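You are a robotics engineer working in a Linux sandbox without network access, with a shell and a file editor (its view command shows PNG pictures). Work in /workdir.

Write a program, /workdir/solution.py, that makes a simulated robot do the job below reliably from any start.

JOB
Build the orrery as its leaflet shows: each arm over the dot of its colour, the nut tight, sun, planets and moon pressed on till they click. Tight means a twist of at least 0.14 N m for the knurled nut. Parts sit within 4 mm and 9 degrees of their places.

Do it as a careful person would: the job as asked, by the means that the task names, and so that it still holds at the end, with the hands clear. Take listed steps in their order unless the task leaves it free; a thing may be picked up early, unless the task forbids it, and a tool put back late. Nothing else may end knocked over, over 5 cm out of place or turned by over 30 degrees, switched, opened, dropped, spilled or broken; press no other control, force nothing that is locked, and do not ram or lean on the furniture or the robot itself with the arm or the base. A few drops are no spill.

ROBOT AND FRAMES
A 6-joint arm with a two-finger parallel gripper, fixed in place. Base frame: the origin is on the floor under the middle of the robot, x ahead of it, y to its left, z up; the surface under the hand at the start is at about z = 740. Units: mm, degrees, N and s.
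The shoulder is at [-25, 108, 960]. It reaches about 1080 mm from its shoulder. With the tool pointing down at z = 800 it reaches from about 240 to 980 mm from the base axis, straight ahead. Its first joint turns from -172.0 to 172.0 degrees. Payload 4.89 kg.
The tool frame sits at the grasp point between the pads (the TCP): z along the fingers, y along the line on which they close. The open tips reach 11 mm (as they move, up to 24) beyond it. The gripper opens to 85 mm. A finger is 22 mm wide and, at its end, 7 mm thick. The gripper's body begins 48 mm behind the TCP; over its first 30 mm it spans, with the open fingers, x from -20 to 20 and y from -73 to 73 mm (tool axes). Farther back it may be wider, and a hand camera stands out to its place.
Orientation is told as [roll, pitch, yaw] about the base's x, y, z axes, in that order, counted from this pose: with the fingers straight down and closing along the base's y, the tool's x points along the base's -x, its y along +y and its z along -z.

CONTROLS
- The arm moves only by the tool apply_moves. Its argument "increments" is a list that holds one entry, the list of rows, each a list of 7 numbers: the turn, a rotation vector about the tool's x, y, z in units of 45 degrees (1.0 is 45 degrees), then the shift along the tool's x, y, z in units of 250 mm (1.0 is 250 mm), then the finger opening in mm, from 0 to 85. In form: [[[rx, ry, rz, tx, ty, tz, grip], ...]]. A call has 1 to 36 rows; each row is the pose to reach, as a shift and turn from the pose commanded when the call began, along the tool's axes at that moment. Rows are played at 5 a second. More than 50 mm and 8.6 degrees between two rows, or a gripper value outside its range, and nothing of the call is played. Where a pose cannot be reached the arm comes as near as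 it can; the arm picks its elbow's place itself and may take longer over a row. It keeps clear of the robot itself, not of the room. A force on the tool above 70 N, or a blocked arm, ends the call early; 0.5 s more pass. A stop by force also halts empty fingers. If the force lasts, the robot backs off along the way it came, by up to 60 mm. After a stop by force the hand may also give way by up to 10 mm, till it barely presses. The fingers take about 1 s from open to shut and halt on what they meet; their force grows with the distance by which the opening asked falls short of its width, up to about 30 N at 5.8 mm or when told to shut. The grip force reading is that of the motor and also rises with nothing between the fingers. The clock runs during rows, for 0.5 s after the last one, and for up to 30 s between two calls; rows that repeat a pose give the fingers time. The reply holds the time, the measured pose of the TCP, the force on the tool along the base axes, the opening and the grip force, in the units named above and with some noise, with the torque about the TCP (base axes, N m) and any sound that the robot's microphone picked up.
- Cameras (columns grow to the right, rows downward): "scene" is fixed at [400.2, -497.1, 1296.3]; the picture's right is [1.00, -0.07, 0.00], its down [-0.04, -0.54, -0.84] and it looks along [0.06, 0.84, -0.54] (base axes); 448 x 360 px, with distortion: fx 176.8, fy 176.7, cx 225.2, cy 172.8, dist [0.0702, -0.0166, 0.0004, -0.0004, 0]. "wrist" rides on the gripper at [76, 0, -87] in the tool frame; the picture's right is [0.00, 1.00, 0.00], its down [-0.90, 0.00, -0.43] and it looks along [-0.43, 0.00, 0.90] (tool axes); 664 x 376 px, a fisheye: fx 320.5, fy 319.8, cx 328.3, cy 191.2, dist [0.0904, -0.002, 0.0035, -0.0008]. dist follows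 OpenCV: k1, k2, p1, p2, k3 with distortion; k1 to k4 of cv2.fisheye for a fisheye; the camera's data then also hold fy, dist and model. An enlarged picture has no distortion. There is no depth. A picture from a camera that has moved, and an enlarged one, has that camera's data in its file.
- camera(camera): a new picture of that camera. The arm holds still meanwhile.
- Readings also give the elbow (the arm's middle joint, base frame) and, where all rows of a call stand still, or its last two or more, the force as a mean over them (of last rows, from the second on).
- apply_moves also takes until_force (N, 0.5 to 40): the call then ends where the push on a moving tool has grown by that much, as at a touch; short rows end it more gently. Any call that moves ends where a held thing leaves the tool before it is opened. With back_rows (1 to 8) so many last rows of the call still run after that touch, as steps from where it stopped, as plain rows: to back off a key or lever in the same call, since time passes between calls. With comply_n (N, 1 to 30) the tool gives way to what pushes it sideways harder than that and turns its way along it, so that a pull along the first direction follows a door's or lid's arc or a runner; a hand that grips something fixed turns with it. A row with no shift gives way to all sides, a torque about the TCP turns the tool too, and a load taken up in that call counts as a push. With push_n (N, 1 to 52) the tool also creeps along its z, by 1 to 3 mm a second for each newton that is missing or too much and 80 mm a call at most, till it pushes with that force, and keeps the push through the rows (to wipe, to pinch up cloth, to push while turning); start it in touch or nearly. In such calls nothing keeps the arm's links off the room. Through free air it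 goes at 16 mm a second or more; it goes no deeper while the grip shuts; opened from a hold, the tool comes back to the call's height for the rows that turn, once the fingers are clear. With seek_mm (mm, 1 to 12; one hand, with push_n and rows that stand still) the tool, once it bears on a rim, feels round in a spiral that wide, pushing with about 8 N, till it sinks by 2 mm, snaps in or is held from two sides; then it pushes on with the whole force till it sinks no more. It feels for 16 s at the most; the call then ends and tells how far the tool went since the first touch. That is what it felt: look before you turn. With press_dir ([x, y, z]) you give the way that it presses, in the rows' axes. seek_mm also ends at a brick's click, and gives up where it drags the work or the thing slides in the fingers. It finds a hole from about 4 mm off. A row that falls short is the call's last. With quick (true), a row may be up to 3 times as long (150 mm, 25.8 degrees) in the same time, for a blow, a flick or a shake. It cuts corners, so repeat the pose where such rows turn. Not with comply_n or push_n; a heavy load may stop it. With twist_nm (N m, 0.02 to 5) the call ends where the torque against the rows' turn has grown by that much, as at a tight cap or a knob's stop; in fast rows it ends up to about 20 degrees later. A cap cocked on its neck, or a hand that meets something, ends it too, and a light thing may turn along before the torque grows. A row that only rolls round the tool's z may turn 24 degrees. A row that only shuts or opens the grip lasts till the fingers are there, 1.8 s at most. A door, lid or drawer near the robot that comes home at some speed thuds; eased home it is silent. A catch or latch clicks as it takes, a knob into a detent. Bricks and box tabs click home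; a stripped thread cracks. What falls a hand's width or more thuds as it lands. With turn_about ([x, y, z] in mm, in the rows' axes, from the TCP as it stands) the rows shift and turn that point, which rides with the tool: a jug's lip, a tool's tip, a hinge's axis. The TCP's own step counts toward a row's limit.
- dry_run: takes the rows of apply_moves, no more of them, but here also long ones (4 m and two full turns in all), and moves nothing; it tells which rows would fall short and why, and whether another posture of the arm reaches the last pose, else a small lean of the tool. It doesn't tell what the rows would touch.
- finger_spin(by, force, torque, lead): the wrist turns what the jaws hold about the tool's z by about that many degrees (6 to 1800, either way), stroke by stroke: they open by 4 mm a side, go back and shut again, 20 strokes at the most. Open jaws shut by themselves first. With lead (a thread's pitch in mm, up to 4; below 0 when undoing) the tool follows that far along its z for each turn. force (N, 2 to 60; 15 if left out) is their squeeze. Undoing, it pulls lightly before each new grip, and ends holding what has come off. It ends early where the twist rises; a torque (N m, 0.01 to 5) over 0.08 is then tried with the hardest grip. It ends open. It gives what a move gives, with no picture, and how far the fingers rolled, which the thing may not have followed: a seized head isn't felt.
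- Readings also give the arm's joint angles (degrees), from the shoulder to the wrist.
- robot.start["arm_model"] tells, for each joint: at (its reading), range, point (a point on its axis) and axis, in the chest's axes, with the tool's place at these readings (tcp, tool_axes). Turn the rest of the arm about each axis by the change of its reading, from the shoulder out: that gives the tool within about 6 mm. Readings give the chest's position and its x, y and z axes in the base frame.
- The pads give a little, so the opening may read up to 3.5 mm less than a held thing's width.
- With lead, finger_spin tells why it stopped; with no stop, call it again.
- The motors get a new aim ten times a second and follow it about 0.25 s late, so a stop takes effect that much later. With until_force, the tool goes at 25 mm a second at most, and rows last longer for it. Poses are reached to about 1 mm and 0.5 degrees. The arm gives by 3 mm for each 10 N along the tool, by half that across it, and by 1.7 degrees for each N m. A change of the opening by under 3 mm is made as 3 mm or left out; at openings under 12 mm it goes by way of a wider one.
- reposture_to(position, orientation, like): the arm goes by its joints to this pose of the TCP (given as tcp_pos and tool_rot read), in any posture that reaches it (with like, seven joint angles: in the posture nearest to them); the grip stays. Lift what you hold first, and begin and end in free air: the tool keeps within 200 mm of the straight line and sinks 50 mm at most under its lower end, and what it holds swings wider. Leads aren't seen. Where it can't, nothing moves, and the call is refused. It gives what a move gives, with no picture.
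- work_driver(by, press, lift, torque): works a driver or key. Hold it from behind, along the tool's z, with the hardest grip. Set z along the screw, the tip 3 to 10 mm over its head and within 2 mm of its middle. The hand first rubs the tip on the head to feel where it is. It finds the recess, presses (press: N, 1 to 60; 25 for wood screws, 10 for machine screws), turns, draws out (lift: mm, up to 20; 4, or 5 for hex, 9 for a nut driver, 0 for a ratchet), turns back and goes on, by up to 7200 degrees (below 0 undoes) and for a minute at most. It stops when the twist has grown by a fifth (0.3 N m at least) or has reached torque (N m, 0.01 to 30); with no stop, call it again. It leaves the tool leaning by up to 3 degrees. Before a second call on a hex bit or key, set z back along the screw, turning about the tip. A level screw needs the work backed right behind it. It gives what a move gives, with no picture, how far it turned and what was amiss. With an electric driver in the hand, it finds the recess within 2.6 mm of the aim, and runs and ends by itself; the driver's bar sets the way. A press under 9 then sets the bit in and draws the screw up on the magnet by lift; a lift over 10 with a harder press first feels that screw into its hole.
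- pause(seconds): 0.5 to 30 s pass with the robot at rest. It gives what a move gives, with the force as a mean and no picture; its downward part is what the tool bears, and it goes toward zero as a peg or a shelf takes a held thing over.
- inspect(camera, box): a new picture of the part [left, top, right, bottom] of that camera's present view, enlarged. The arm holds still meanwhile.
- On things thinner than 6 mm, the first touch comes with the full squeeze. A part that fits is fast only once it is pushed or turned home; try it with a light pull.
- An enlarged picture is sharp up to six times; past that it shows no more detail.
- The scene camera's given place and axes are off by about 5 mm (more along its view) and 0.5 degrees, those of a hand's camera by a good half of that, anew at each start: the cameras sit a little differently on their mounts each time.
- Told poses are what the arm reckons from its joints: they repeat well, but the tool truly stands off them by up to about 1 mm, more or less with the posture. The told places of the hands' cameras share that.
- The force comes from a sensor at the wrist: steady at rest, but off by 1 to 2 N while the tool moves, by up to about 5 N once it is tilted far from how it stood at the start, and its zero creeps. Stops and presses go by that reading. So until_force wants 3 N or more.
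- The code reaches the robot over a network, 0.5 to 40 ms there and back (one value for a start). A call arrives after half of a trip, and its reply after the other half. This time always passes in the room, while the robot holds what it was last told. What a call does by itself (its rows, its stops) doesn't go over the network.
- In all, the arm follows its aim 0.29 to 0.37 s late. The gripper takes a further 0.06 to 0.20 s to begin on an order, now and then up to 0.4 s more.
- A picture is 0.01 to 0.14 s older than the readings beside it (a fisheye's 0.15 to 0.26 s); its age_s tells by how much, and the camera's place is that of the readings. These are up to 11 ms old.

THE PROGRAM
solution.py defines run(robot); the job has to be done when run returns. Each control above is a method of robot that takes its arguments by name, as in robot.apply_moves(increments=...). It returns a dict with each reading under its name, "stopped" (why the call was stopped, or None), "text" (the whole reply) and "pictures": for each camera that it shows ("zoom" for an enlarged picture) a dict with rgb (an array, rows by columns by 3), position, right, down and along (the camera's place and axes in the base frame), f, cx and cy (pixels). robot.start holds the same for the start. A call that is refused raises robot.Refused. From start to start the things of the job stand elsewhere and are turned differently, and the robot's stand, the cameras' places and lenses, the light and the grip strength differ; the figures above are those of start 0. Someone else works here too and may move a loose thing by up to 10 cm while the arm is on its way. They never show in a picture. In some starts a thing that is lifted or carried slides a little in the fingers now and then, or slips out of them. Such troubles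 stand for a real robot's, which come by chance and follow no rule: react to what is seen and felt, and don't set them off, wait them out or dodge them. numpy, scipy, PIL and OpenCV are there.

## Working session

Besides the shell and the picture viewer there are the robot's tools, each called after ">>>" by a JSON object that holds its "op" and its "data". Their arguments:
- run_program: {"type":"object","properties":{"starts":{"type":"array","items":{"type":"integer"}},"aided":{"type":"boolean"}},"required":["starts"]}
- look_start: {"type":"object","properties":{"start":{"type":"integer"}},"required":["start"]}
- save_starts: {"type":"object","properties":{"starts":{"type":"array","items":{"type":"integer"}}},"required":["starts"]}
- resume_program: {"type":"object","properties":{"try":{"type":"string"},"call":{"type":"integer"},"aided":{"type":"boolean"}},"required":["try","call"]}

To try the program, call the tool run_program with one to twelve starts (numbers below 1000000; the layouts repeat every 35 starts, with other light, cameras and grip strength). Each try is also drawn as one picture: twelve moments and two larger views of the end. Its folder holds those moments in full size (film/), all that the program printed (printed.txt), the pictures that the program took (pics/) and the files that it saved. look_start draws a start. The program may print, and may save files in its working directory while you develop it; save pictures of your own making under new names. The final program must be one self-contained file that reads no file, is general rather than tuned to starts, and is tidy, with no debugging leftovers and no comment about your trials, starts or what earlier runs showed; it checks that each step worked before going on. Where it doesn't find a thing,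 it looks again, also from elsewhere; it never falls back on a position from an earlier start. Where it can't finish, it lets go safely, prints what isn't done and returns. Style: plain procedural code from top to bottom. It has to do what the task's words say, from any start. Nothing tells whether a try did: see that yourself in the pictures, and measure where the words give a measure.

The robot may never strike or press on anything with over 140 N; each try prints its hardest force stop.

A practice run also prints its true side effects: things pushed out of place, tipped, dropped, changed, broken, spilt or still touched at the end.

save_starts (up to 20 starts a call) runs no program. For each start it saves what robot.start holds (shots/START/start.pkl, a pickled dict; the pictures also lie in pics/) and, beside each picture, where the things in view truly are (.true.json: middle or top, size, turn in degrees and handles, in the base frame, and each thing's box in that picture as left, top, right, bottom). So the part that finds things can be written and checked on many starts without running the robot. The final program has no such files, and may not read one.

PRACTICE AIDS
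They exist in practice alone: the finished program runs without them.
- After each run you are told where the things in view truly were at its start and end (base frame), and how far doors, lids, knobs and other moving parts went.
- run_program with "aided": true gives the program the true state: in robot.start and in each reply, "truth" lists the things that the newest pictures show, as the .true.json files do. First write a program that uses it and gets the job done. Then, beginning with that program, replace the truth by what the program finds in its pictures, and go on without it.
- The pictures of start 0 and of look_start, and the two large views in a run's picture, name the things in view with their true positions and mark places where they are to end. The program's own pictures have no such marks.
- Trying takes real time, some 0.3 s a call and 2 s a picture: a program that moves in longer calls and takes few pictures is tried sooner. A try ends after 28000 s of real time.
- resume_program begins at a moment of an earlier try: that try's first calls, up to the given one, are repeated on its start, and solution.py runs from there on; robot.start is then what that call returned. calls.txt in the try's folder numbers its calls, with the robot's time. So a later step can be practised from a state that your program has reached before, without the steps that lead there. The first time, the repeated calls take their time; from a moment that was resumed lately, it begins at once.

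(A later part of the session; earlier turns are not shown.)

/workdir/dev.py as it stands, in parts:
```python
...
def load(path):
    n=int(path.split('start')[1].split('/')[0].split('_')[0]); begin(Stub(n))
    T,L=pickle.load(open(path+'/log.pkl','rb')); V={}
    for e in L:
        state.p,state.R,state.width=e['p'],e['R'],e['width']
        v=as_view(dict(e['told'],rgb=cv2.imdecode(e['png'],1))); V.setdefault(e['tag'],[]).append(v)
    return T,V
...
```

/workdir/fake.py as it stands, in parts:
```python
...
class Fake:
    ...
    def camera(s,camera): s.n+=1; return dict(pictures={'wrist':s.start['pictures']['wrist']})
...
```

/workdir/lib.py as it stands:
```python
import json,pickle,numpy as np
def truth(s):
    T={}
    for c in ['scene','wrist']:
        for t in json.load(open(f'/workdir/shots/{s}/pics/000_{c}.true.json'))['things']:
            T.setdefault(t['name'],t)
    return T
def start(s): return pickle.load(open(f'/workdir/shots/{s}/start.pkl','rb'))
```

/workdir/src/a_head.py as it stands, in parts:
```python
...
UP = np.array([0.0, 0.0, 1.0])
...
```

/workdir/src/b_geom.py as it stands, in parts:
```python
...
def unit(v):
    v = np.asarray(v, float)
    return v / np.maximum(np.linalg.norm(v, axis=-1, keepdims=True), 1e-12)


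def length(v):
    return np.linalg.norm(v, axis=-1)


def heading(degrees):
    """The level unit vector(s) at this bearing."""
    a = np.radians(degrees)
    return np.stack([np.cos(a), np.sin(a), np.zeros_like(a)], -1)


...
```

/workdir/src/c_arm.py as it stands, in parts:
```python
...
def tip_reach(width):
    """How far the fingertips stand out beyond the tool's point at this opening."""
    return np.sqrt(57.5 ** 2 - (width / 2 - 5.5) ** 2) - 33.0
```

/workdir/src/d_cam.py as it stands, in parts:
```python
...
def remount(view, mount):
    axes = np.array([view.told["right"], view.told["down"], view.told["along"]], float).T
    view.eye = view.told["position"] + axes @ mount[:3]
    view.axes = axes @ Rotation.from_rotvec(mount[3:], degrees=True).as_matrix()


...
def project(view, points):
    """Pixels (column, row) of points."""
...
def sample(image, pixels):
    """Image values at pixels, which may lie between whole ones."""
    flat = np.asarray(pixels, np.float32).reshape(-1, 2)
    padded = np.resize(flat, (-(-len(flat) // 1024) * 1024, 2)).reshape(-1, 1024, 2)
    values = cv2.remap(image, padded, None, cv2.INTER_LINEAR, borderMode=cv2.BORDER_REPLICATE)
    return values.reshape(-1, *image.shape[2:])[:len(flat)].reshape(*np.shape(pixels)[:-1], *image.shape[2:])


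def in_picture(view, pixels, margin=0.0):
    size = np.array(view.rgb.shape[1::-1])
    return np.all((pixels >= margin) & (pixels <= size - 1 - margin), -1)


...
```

View /tmp/m.png

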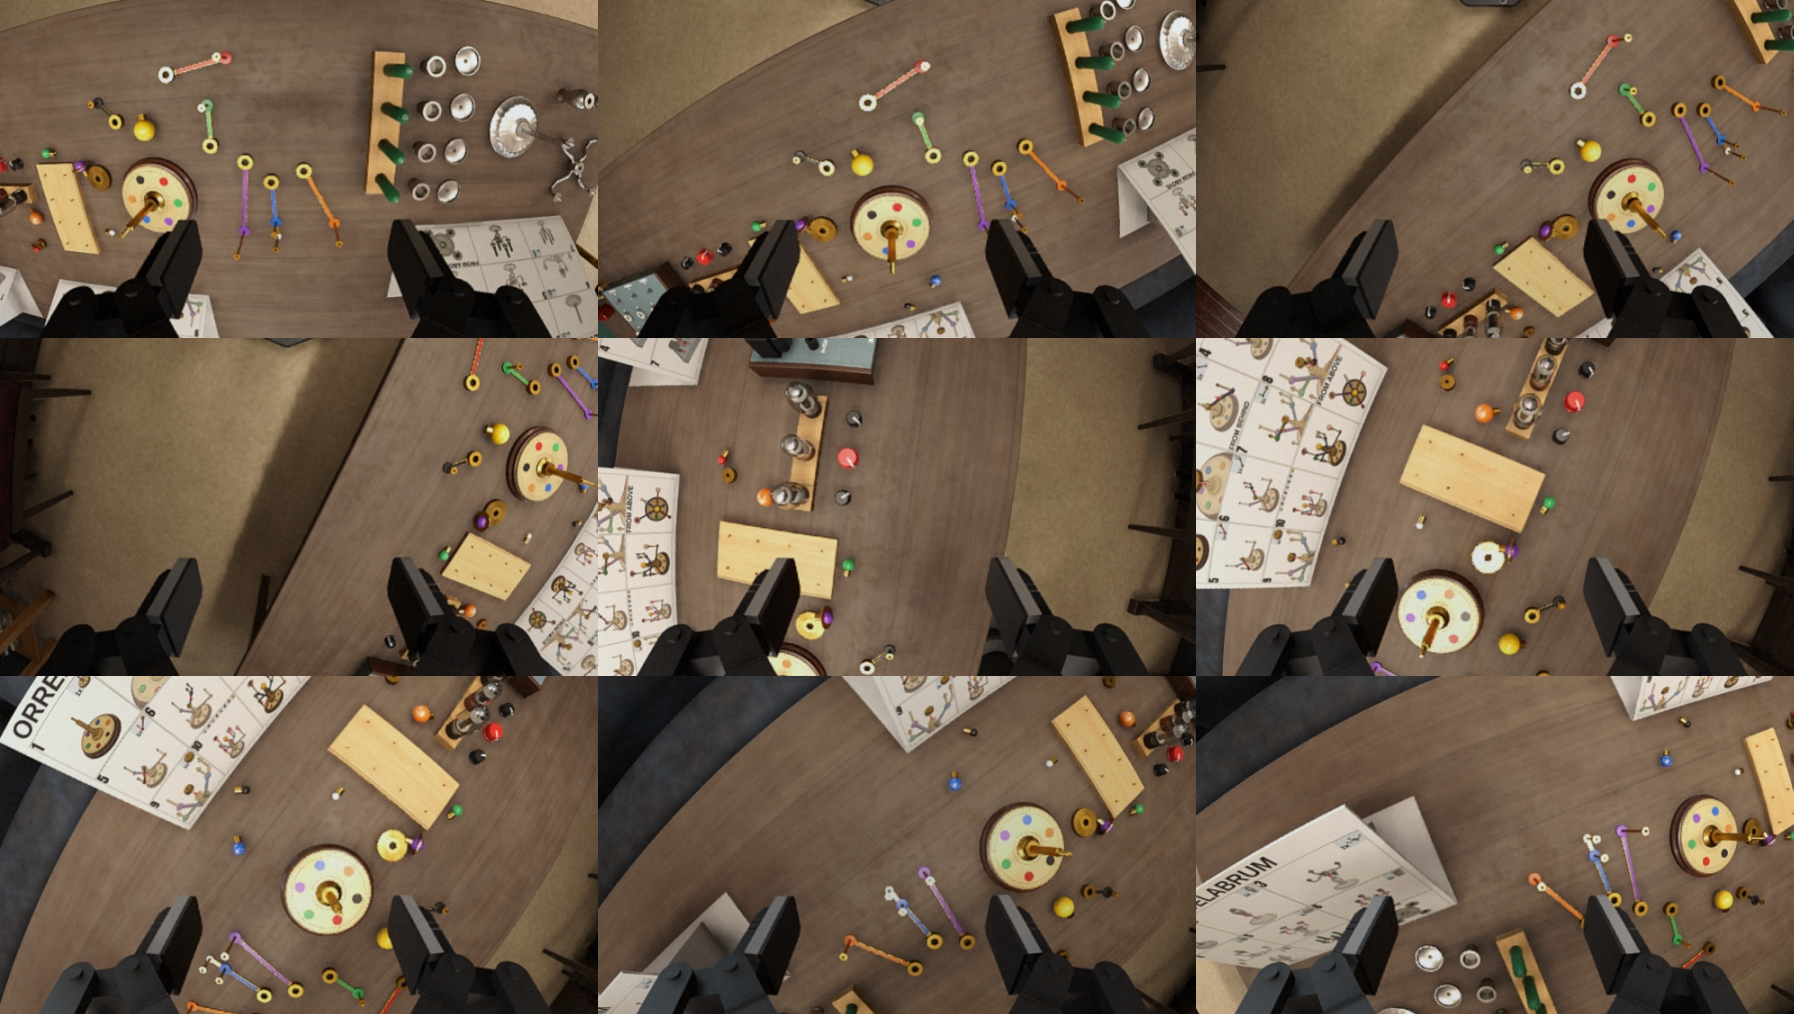

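View /tmp/m2.png

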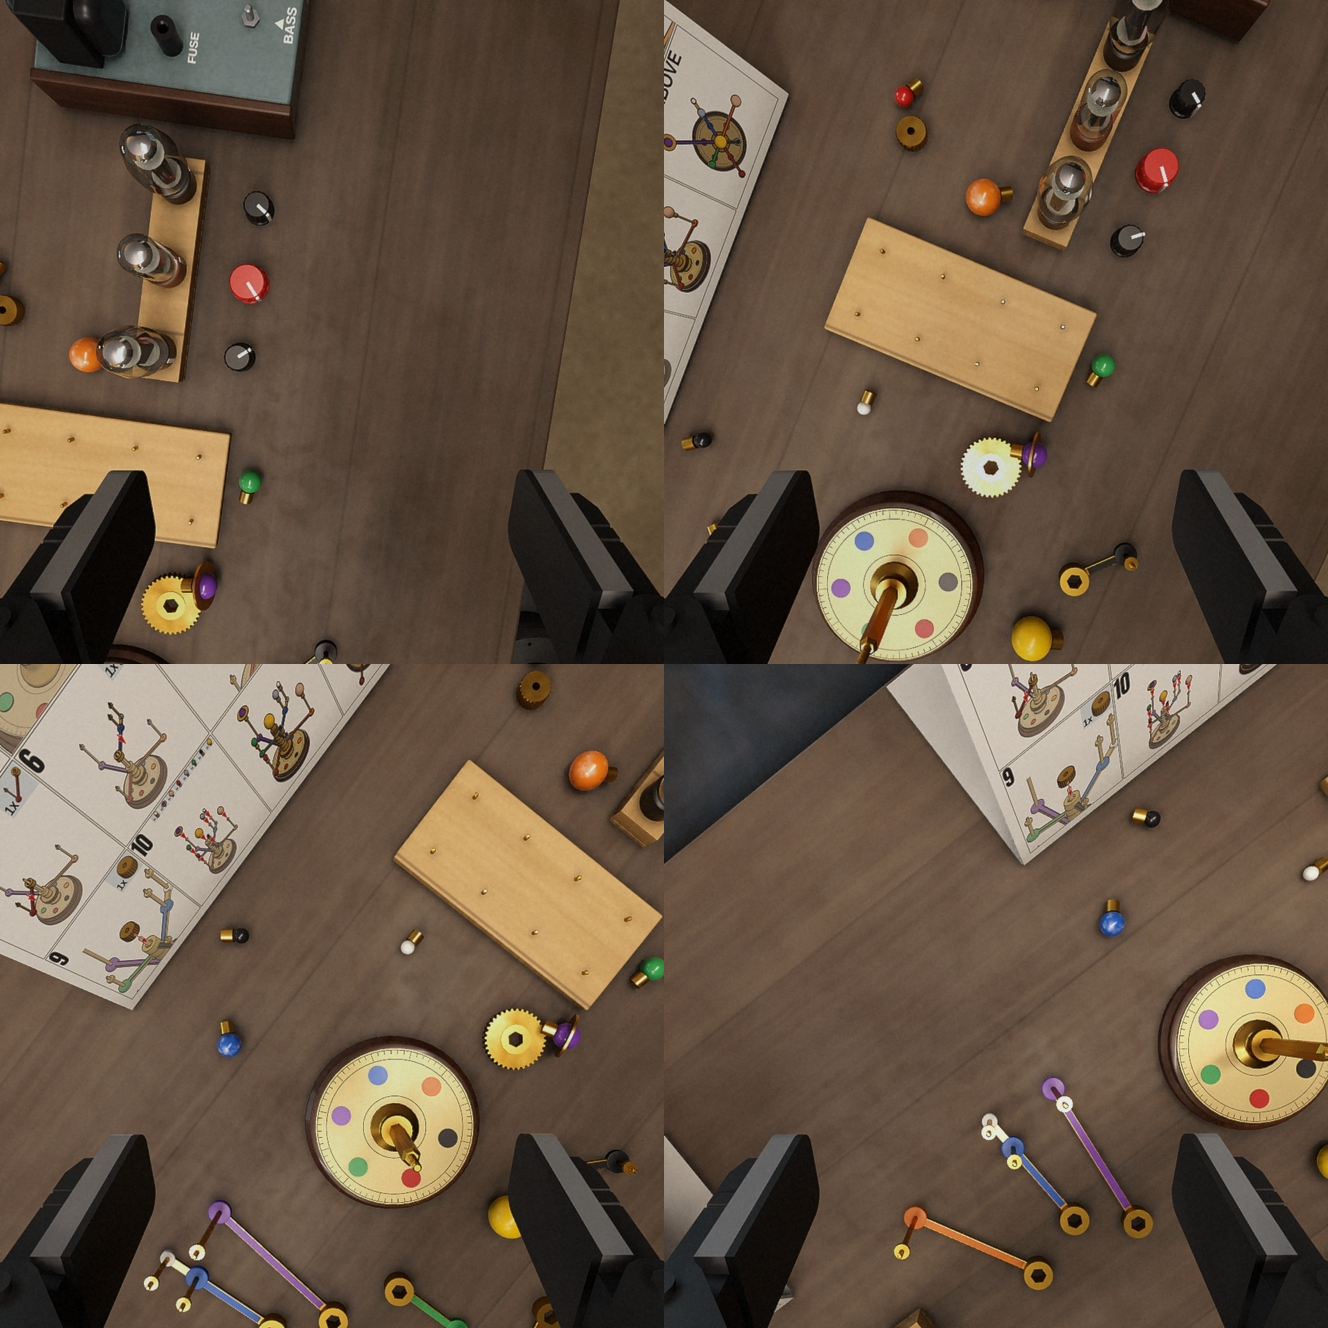

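```bash
cd /workdir; cat > src/e_fit.py <<'E'
# ---------------------------------------------------------------- fitting outlines to pictures
# An outline is an array of rows [x, y, z, tx, ty, tz]: points on an edge and its direction there.

def across(axis):
    """Two unit vectors square to axis and to each other."""
    first = unit(np.cross(axis, [0.31, 0.93, 0.17]))
    return first, np.cross(unit(axis), first)


def circle(centre, radius, axis=UP, count=40):
    u, v = across(axis)
    a = np.linspace(0, 2 * np.pi, count, endpoint=False)[:, None]
    return np.hstack([centre + radius * (np.cos(a) * u + np.sin(a) * v), np.cos(a) * v - np.sin(a) * u])


def arc(centre, radius, axis, towards, half_angle, count=16):
    """The part of a circle that lies round the direction towards."""
    v = unit(np.cross(axis, towards))
    u = np.cross(v, axis)
    a = np.radians(np.linspace(-half_angle, half_angle, count))[:, None]
    return np.hstack([centre + radius * (np.cos(a) * u + np.sin(a) * v), np.cos(a) * v - np.sin(a) * u])


def line(a, b, count=8):
    return np.hstack([np.linspace(a, b, count), np.tile(unit(b - a), (count, 1))])


def ball_rim(centre, radius, eye, count=48):
    back = radius / length(eye - centre)
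    return circle(centre + (eye - centre) * back ** 2, radius * np.sqrt(1 - back ** 2), eye - centre, count)


def rod_sides(a, b, radius, eye, count=8):
    side = unit(np.cross(b - a, eye - a)) * radius
    return np.vstack([line(a + side, b + side, count), line(a - side, b - side, count)])


def colours(view):
    """The picture in Lab, lightly smoothed."""
    if not hasattr(view, "lab"):
        view.lab = cv2.cvtColor(cv2.GaussianBlur(view.rgb.astype(np.float32) / 255, (0, 0), 1.0), cv2.COLOR_RGB2Lab)
    return view.lab


def outline_pixels(view, outline):
    """Where an outline falls in a picture, and its normals there."""
    pixels = project(view, outline[..., :3])
    along = unit(project(view, outline[..., :3] + 0.05 * outline[..., 3:]) - pixels)
    return pixels, along[..., ::-1] * [1, -1]


def usable(view, outline, pixels):
    return in_picture(view, pixels, 3) & ~behind_fingers(view, outline[..., :3])


def edge_score(view, outline, spread=1.5):
    """How well outlines (the last two axes) lie on edges of the picture, from 0 to 1."""
    lab = colours(view)
    pixels, normals = outline_pixels(view, outline)
    over = length(sample(lab, pixels + spread * normals) - sample(lab, pixels - spread * normals))
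    sideways = spread * normals[..., ::-1] * [1, -1]
    along = length(sample(lab, pixels + sideways) - sample(lab, pixels - sideways))
    strength = np.maximum(over - along - 0.5, 0)
    seen = usable(view, outline, pixels)
    return (seen * strength / (strength + 4)).sum(-1) / np.maximum(seen.sum(-1), 0.5 * seen.shape[-1])


def best_shift(view, outline, reach, step=0.5):
    """The level shift of at most reach that lays an outline best on the picture's edges, and its score."""
    grid = np.mgrid[-reach:reach + 1e-6:step, -reach:reach + 1e-6:step].reshape(2, -1).T
    shifts = np.pad(grid[length(grid) <= reach], ((0, 0), (0, 4)))
    spread = max(1.5, 0.7 * step * view.focal[0] / length(outline[0, :3] - view.eye))
    scores = edge_score(view, outline + shifts[:, None], spread)
    return shifts[scores.argmax(), :3], scores.max()


def find_edges(view, outline, reach):
    """For each point of an outline, the clearest edge within reach (mm) along its normal."""
    pixels, normals = outline_pixels(view, outline)
    scale = length(outline[:, :3] - view.eye).mean() / view.focal[0]
    steps = np.linspace(-1, 1, 25) * max(reach / scale, 2.5)
    places = pixels[:, None] + normals[:, None] * steps[:, None]
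    lab = colours(view)
    slope = length(sample(lab, places + normals[:, None]) - sample(lab, places - normals[:, None]))
    peaks = (slope[:, 1:-1] >= slope[:, :-2]) & (slope[:, 1:-1] > slope[:, 2:])
    merit = peaks * np.sqrt(slope[:, 1:-1]) * (1 - 0.6 * np.linspace(-1, 1, 23) ** 2)
    best, rows = merit.argmax(1) + 1, np.arange(len(pixels))
    before, peak, after = (slope[rows, best + i] for i in (-1, 0, 1))
    offset = steps[best] + (steps[1] - steps[0]) * np.clip(0.5 * (after - before) / (2 * peak - before - after + 1e-6), -1, 1)
    weight = (merit.max(1) > 0) * usable(view, outline, pixels) * np.clip((peak - 1.2) / 4, 0, 1)
    return Record(pixels=pixels + normals * offset[:, None], normals=normals, weight=weight, scale=scale,
                  seen=usable(view, outline, pixels))


def fit_outline(views, outline_of, guess, reaches=(1.2, 0.6, 0.4), doubt=5.0):
    """Moves the parameters of outline_of(parameters, view) till it lies on the pictures' edges.

    doubt tells how far each parameter may be from the guess. Gives the parameters and the share
    of the outline that then lies on an edge.
    """
    guess = values = np.array(guess, float)
    for reach in reaches:
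        found = [find_edges(view, outline_of(values, view), reach) for view in views]

        def gaps(x):
            return [((project(view, outline_of(x, view)[:, :3]) - edges.pixels) * edges.normals).sum(1) * edges.scale
                    for view, edges in zip(views, found)]

        weight = np.concatenate([edges.weight for edges in found])
        values = least_squares(lambda x: np.r_[np.concatenate(gaps(x)) * weight, 0.15 * (x - guess) / doubt],
                               values, loss="cauchy", f_scale=0.3 * reach, max_nfev=12).x
    seen = np.concatenate([edges.seen for edges in found])
    near = np.abs(np.concatenate(gaps(values))) < max(0.25, 0.8 * found[0].scale)
    return values, (near & (weight > 0.25)).sum() / max(seen.sum(), 0.4 * len(seen))


def hand_boxes(width):
    """The hand as boxes in its own axes, for the finger on the +y side and the middle: (low, high) corners."""
    half, tip = width / 2, tip_reach(width)
    return [([-11, half, tip - 38], [11, half + 7.5, tip]),
            ([-11, half + 7, tip - 38], [11, half + 12, tip - 14]),
            ([-14, half - 1, tip - 52], [14, half + 30, tip - 36]),
            ([-20, min(half, 8), -80], [20, half + 16, tip - 50 if width < 30 else -48]),
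            ([-20, half - 2, -50], [20, half + 16, tip - 38])]


def behind_fingers(view, points):
    """Which points the fingers hide from the camera."""
    eye = view.R.T @ (view.eye - view.p)
    way = (points - view.eye) @ view.R
    hidden = np.zeros(points.shape[:-1], bool)
    for mirror in (np.ones(3), np.array([1.0, -1.0, 1.0])):
        slope = 1 / np.where(np.abs(way) < 1e-6, 1e-6, way * mirror)
        for low, high in hand_boxes(view.width):
            a, b = (np.array(low) - 0.7 - eye * mirror) * slope, (np.array(high) + 0.7 - eye * mirror) * slope
            enter, leave = np.minimum(a, b).max(-1), np.maximum(a, b).min(-1)
            hidden |= (enter < leave) & (enter < 1) & (leave > 0)
    return hidden


E
cat > t_base.py <<'E'
from dev import *
def dial(x,view):
    return np.vstack([circle(x[:3]+heading(x[3]+60*k)*x[4],x[5],count=24) for k in range(6)])
MOUNT={}
for n in (0,2,3,7,13,24):
    T,V=load(f'runs/011_start{n}'); b=start(n); c=np.array(truth(n)['orrery base']['centre']); c[2]=763.5
    views=V['base']; t0=time.time()
    x=np.r_[c,truth(n)['orrery base']['yaw'],46.4,8.5]
    obs=[]
    for v in views:
        sh,sc=best_shift(v,dial(x,v),8,1.0)
        y,q=fit_outline([v],lambda y,v:dial(np.r_[y,x[4:]],v),np.r_[x[:3]+sh,x[3]],(2,1,.6),doubt=10)
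        o=dial(np.r_[y,x[4:]],v); e=find_edges(v,o,.6); obs.append(e)
    def res(z):
        out=[]
        for v,e in zip(views,obs):
            remount(v,z[6:]); out.append(((project(v,dial(z,v)[:,:3])-e.pixels)*e.normals).sum(1)*e.scale*e.weight)
        return np.concatenate(out)
    s=least_squares(res,np.r_[x,np.zeros(6)],loss='cauchy',f_scale=.2)
    print(n,c,x[3],s.x,'rms',[round(float(np.std(r)),2) for r in s.fun.reshape(len(views),-1)],round(time.time()-t0,1))
    MOUNT[n]=s.x[6:]
pickle.dump(MOUNT,open('mount.pkl','wb'))
E
python3 t_base.py
```

```text
0 [776.  249.  763.5] -34.0 [773.67 242.7  753.21 -34.06  46.81   8.41   1.67  -7.03   9.75  -0.38  -0.39   0.02] rms [0.09, 0.4, 0.13, 0.07, 0.1, 0.22] 2.2
2 [615.  311.  763.5] -45.0 [615.35 311.3  759.46 -45.11  46.87   8.45  -1.17  -1.37   2.19   0.01  -0.31   0.36] rms [0.09, 0.09, 0.1, 0.1, 0.08, 0.07] 1.2
3 [637.  283.  763.5] -45.0 [636.41 283.43 763.26 -45.66  47.03   8.51  -3.05  -1.14   0.71  -0.15   0.05   0.04] rms [0.19, 0.13, 0.1, 0.1, 0.08, 0.08] 1.1
7 [503.  526.  763.5] -43.0 [502.97 526.4  760.57 -43.39  46.97   8.49   2.3   -5.42   3.11  -0.07   0.26  -0.02] rms [0.14, 0.1, 0.1, 0.09, 0.08, 0.09] 1.1
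13 [698.  267.  763.5] -49.0 [698.14 266.56 765.65 -49.08  47.01   8.51   0.37  -3.15  -4.74   0.03   0.16   0.13] rms [0.11, 0.1, 0.11, 0.11, 0.08, 0.11] 1.2
24 [721.  205.  763.5] -45.0 [721.65 205.37 766.69 -44.96  47.11   8.5    1.73   2.19  -2.93   0.13   0.01  -0.2 ] rms [0.12, 0.11, 0.09, 0.08, 0.07, 0.07] 1.1
```

```bash
cd /workdir && ls && wc -l src/*.py && cat src/a_head.py src/b_geom.py src/c_arm.py
```

```text
cal1.py
collect.py
dev.py
explore1.py
fake.py
lib.py
mont.py
mot.py
mount.pkl
pics
runs
shots
solution.py
src
start0
t_base.py
   23 src/a_head.py
   47 src/b_geom.py
  102 src/c_arm.py
   95 src/d_cam.py
  140 src/e_fit.py
    9 src/y_begin.py
  416 total
"""Builds the orrery: gear, six arms, nut, then sun, planets and moon.

Lengths are in mm and angles in degrees, in the robot's base frame. A pose of the tool is a
position p and a matrix R whose columns are the tool's axes.
"""
from types import SimpleNamespace as Record

import cv2
import numpy as np
from scipy import ndimage
from scipy.optimize import least_squares
from scipy.spatial.transform import Rotation

UP = np.array([0.0, 0.0, 1.0])
TOOL_DOWN = np.diag([-1.0, 1.0, -1.0])

state = Record()


class Trouble(Exception):
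    """A step that did not work; the text says why."""


# ---------------------------------------------------------------- geometry

def unit(v):
    v = np.asarray(v, float)
    return v / np.maximum(np.linalg.norm(v, axis=-1, keepdims=True), 1e-12)


def length(v):
    return np.linalg.norm(v, axis=-1)


def heading(degrees):
    """The level unit vector(s) at this bearing."""
    a = np.radians(degrees)
    return np.stack([np.cos(a), np.sin(a), np.zeros_like(a)], -1)


def bearing(v):
    return np.degrees(np.arctan2(v[1], v[0]))


def wrapped(degrees, period=360.0):
    return (degrees + period / 2) % period - period / 2


def turn(axis, degrees):
    return Rotation.from_rotvec(unit(axis) * degrees, degrees=True).as_matrix()


def angle_between(a, b):
    return np.degrees(np.arccos(np.clip(unit(a) @ unit(b), -1, 1)))


def swing(a, b):
    """The smallest rotation that takes direction a to direction b."""
    return turn(np.cross(a, b), angle_between(a, b))


def at_height(p, z):
    return np.array([p[0], p[1], z], float)


def tool_frame(yaw, lean=0.0):
    """Fingers down, the camera looking towards yaw; a positive lean takes the camera up over the tips."""
    return turn(UP, yaw) @ turn([0, 1, 0], lean) @ TOOL_DOWN


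# ---------------------------------------------------------------- the arm

def read_arm_model(start):
    """Link lengths and joint ranges of the arm."""
    model = start["arm_model"]
    point = np.array(model["point"]) + start["chest position"]
    side = np.array(model["axis"][1])
    down = np.array(model["tool_axes"])[:, 2]
    wrist = point[6] + down * ((point[5] - point[6]) @ down)

    def flat(v):
        return length(v - side * (v @ side))

    return Record(origin=point[0], upper=flat(point[3] - point[1]), fore=flat(point[4] - point[3]),
                  knuckle=flat(wrist - point[4]), offset=(wrist - point[0]) @ side,
                  inset=(wrist - point[4]) @ side,
                  hand=length(np.array(model["tcp"]) + start["chest position"] - wrist),
                  ranges=np.array(model["range"])[[0, 1, 3, 4, 5, 6]])


def posture(p, R):
    """Joint angles for a pose, the slack left in reach, and points along the wrist and forearm."""
    arm, z = state.arm, R[:, 2]
    wrist = p - arm.hand * z
    v = wrist - arm.origin
    pan = bearing(v) - np.degrees(np.arcsin(min(1.0, arm.offset / max(length(v[:2]), 1e-6))))
    out, side = heading(pan), heading(pan + 90)
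    ahead = unit(np.cross(z, side))
    knuckle = wrist - arm.knuckle * ahead
    far, high = (knuckle - arm.origin) @ out, knuckle[2] - arm.origin[2]
    span = np.hypot(far, high)
    bend = np.arccos(np.clip((span ** 2 - arm.upper ** 2 - arm.fore ** 2) / (2 * arm.upper * arm.fore), -1, 1))
    lift = np.arctan2(far, high) - np.arctan2(arm.fore * np.sin(bend), arm.upper + arm.fore * np.cos(bend))
    pitch = np.degrees(lift + bend - np.arctan2(ahead @ out, ahead[2])) + 90
    roll = np.degrees(np.arctan2(np.cross(ahead, -R[:, 0]) @ z, -R[:, 0] @ ahead))
    joints = np.array([pan, np.degrees(lift), np.degrees(bend), pitch, angle_between(z, side), roll])
    elbow = arm.origin + arm.upper * (np.sin(lift) * out + np.cos(lift) * UP) + (arm.offset - arm.inset) * side
    return Record(joints=joints, slack=arm.upper + arm.fore - span, ahead=ahead,
                  chain=np.array([wrist, knuckle, knuckle - arm.inset * side, elbow]))


def reachable(p, R, slack=6.0):
    pose = posture(p, R)
    low, high = state.arm.ranges.T
    margin = np.array([3, 3, 3, 3, 3, 2.5])
    return bool(pose.slack > slack and np.all(pose.joints > low + margin)
                and np.all(pose.joints < high - margin) and 18 < pose.joints[4] < 162)


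def between(p0, R0, p1, R1, share):
    """A pose on the straight way between two poses, on which the last joint turns evenly."""
    p = p0 + (p1 - p0) * share
    R = turn(np.cross(R0[:, 2], R1[:, 2]), angle_between(R0[:, 2], R1[:, 2]) * share) @ R0
    roll = posture(p0, R0).joints[5] * (1 - share) + posture(p1, R1).joints[5] * share
    return p, turn(R[:, 2], roll - posture(p, R).joints[5]) @ R


def take_readings(reply):
    state.reply = reply
    state.p = np.array(reply["tcp_pos"], float)
    state.R = Rotation.from_euler("xyz", reply["tool_rot"], degrees=True).as_matrix() @ TOOL_DOWN
    state.width = reply["grip_width"]
    state.force = np.array(reply.get("mean force", reply["ft_force"]), float)
    return reply


def play(poses, **options):
    """Plays poses, one a row, counted from where the tool is now."""
    rows = [[*Rotation.from_matrix(state.R.T @ R).as_rotvec(degrees=True) / 45,
             *state.R.T @ (p - state.p) / 250, state.grip] for p, R in poses]
    return take_readings(state.robot.apply_moves(increments=[np.array(rows).tolist()], **options))


def move(p, R=None, step=45.0, rest=1, **options):
    """Goes straight to a pose in rows of at most step mm. Tells whether it went all the way."""
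    p, R = np.asarray(p, float), state.R if R is None else R
    while True:
        count = max(1, int(np.ceil(length(p - state.p) / step)))
        while True:
            poses = [between(state.p, state.R, p, R, i / count) for i in range(count + 1)]
            largest = max(Rotation.from_matrix(a[1].T @ b[1]).magnitude() for a, b in zip(poses, poses[1:]))
            if np.degrees(largest) < 8.3:
                break
            count = int(count * np.degrees(largest) / 8.3) + 1
        last = count + rest <= 36
        reply = play(poses[1:] + poses[-1:] * rest if last else poses[1:35] + poses[34:35] * 2, **options)
        if reply["stopped"] or "out of reach" in reply["text"]:
            return False
        if last:
            return True


def set_grip(width):
    state.grip = float(np.clip(width, 0, 85))
    play([(state.p, state.R)] * 2)


def tip_reach(width):
    """How far the fingertips stand out beyond the tool's point at this opening."""
    return np.sqrt(57.5 ** 2 - (width / 2 - 5.5) ** 2) - 33.0
```

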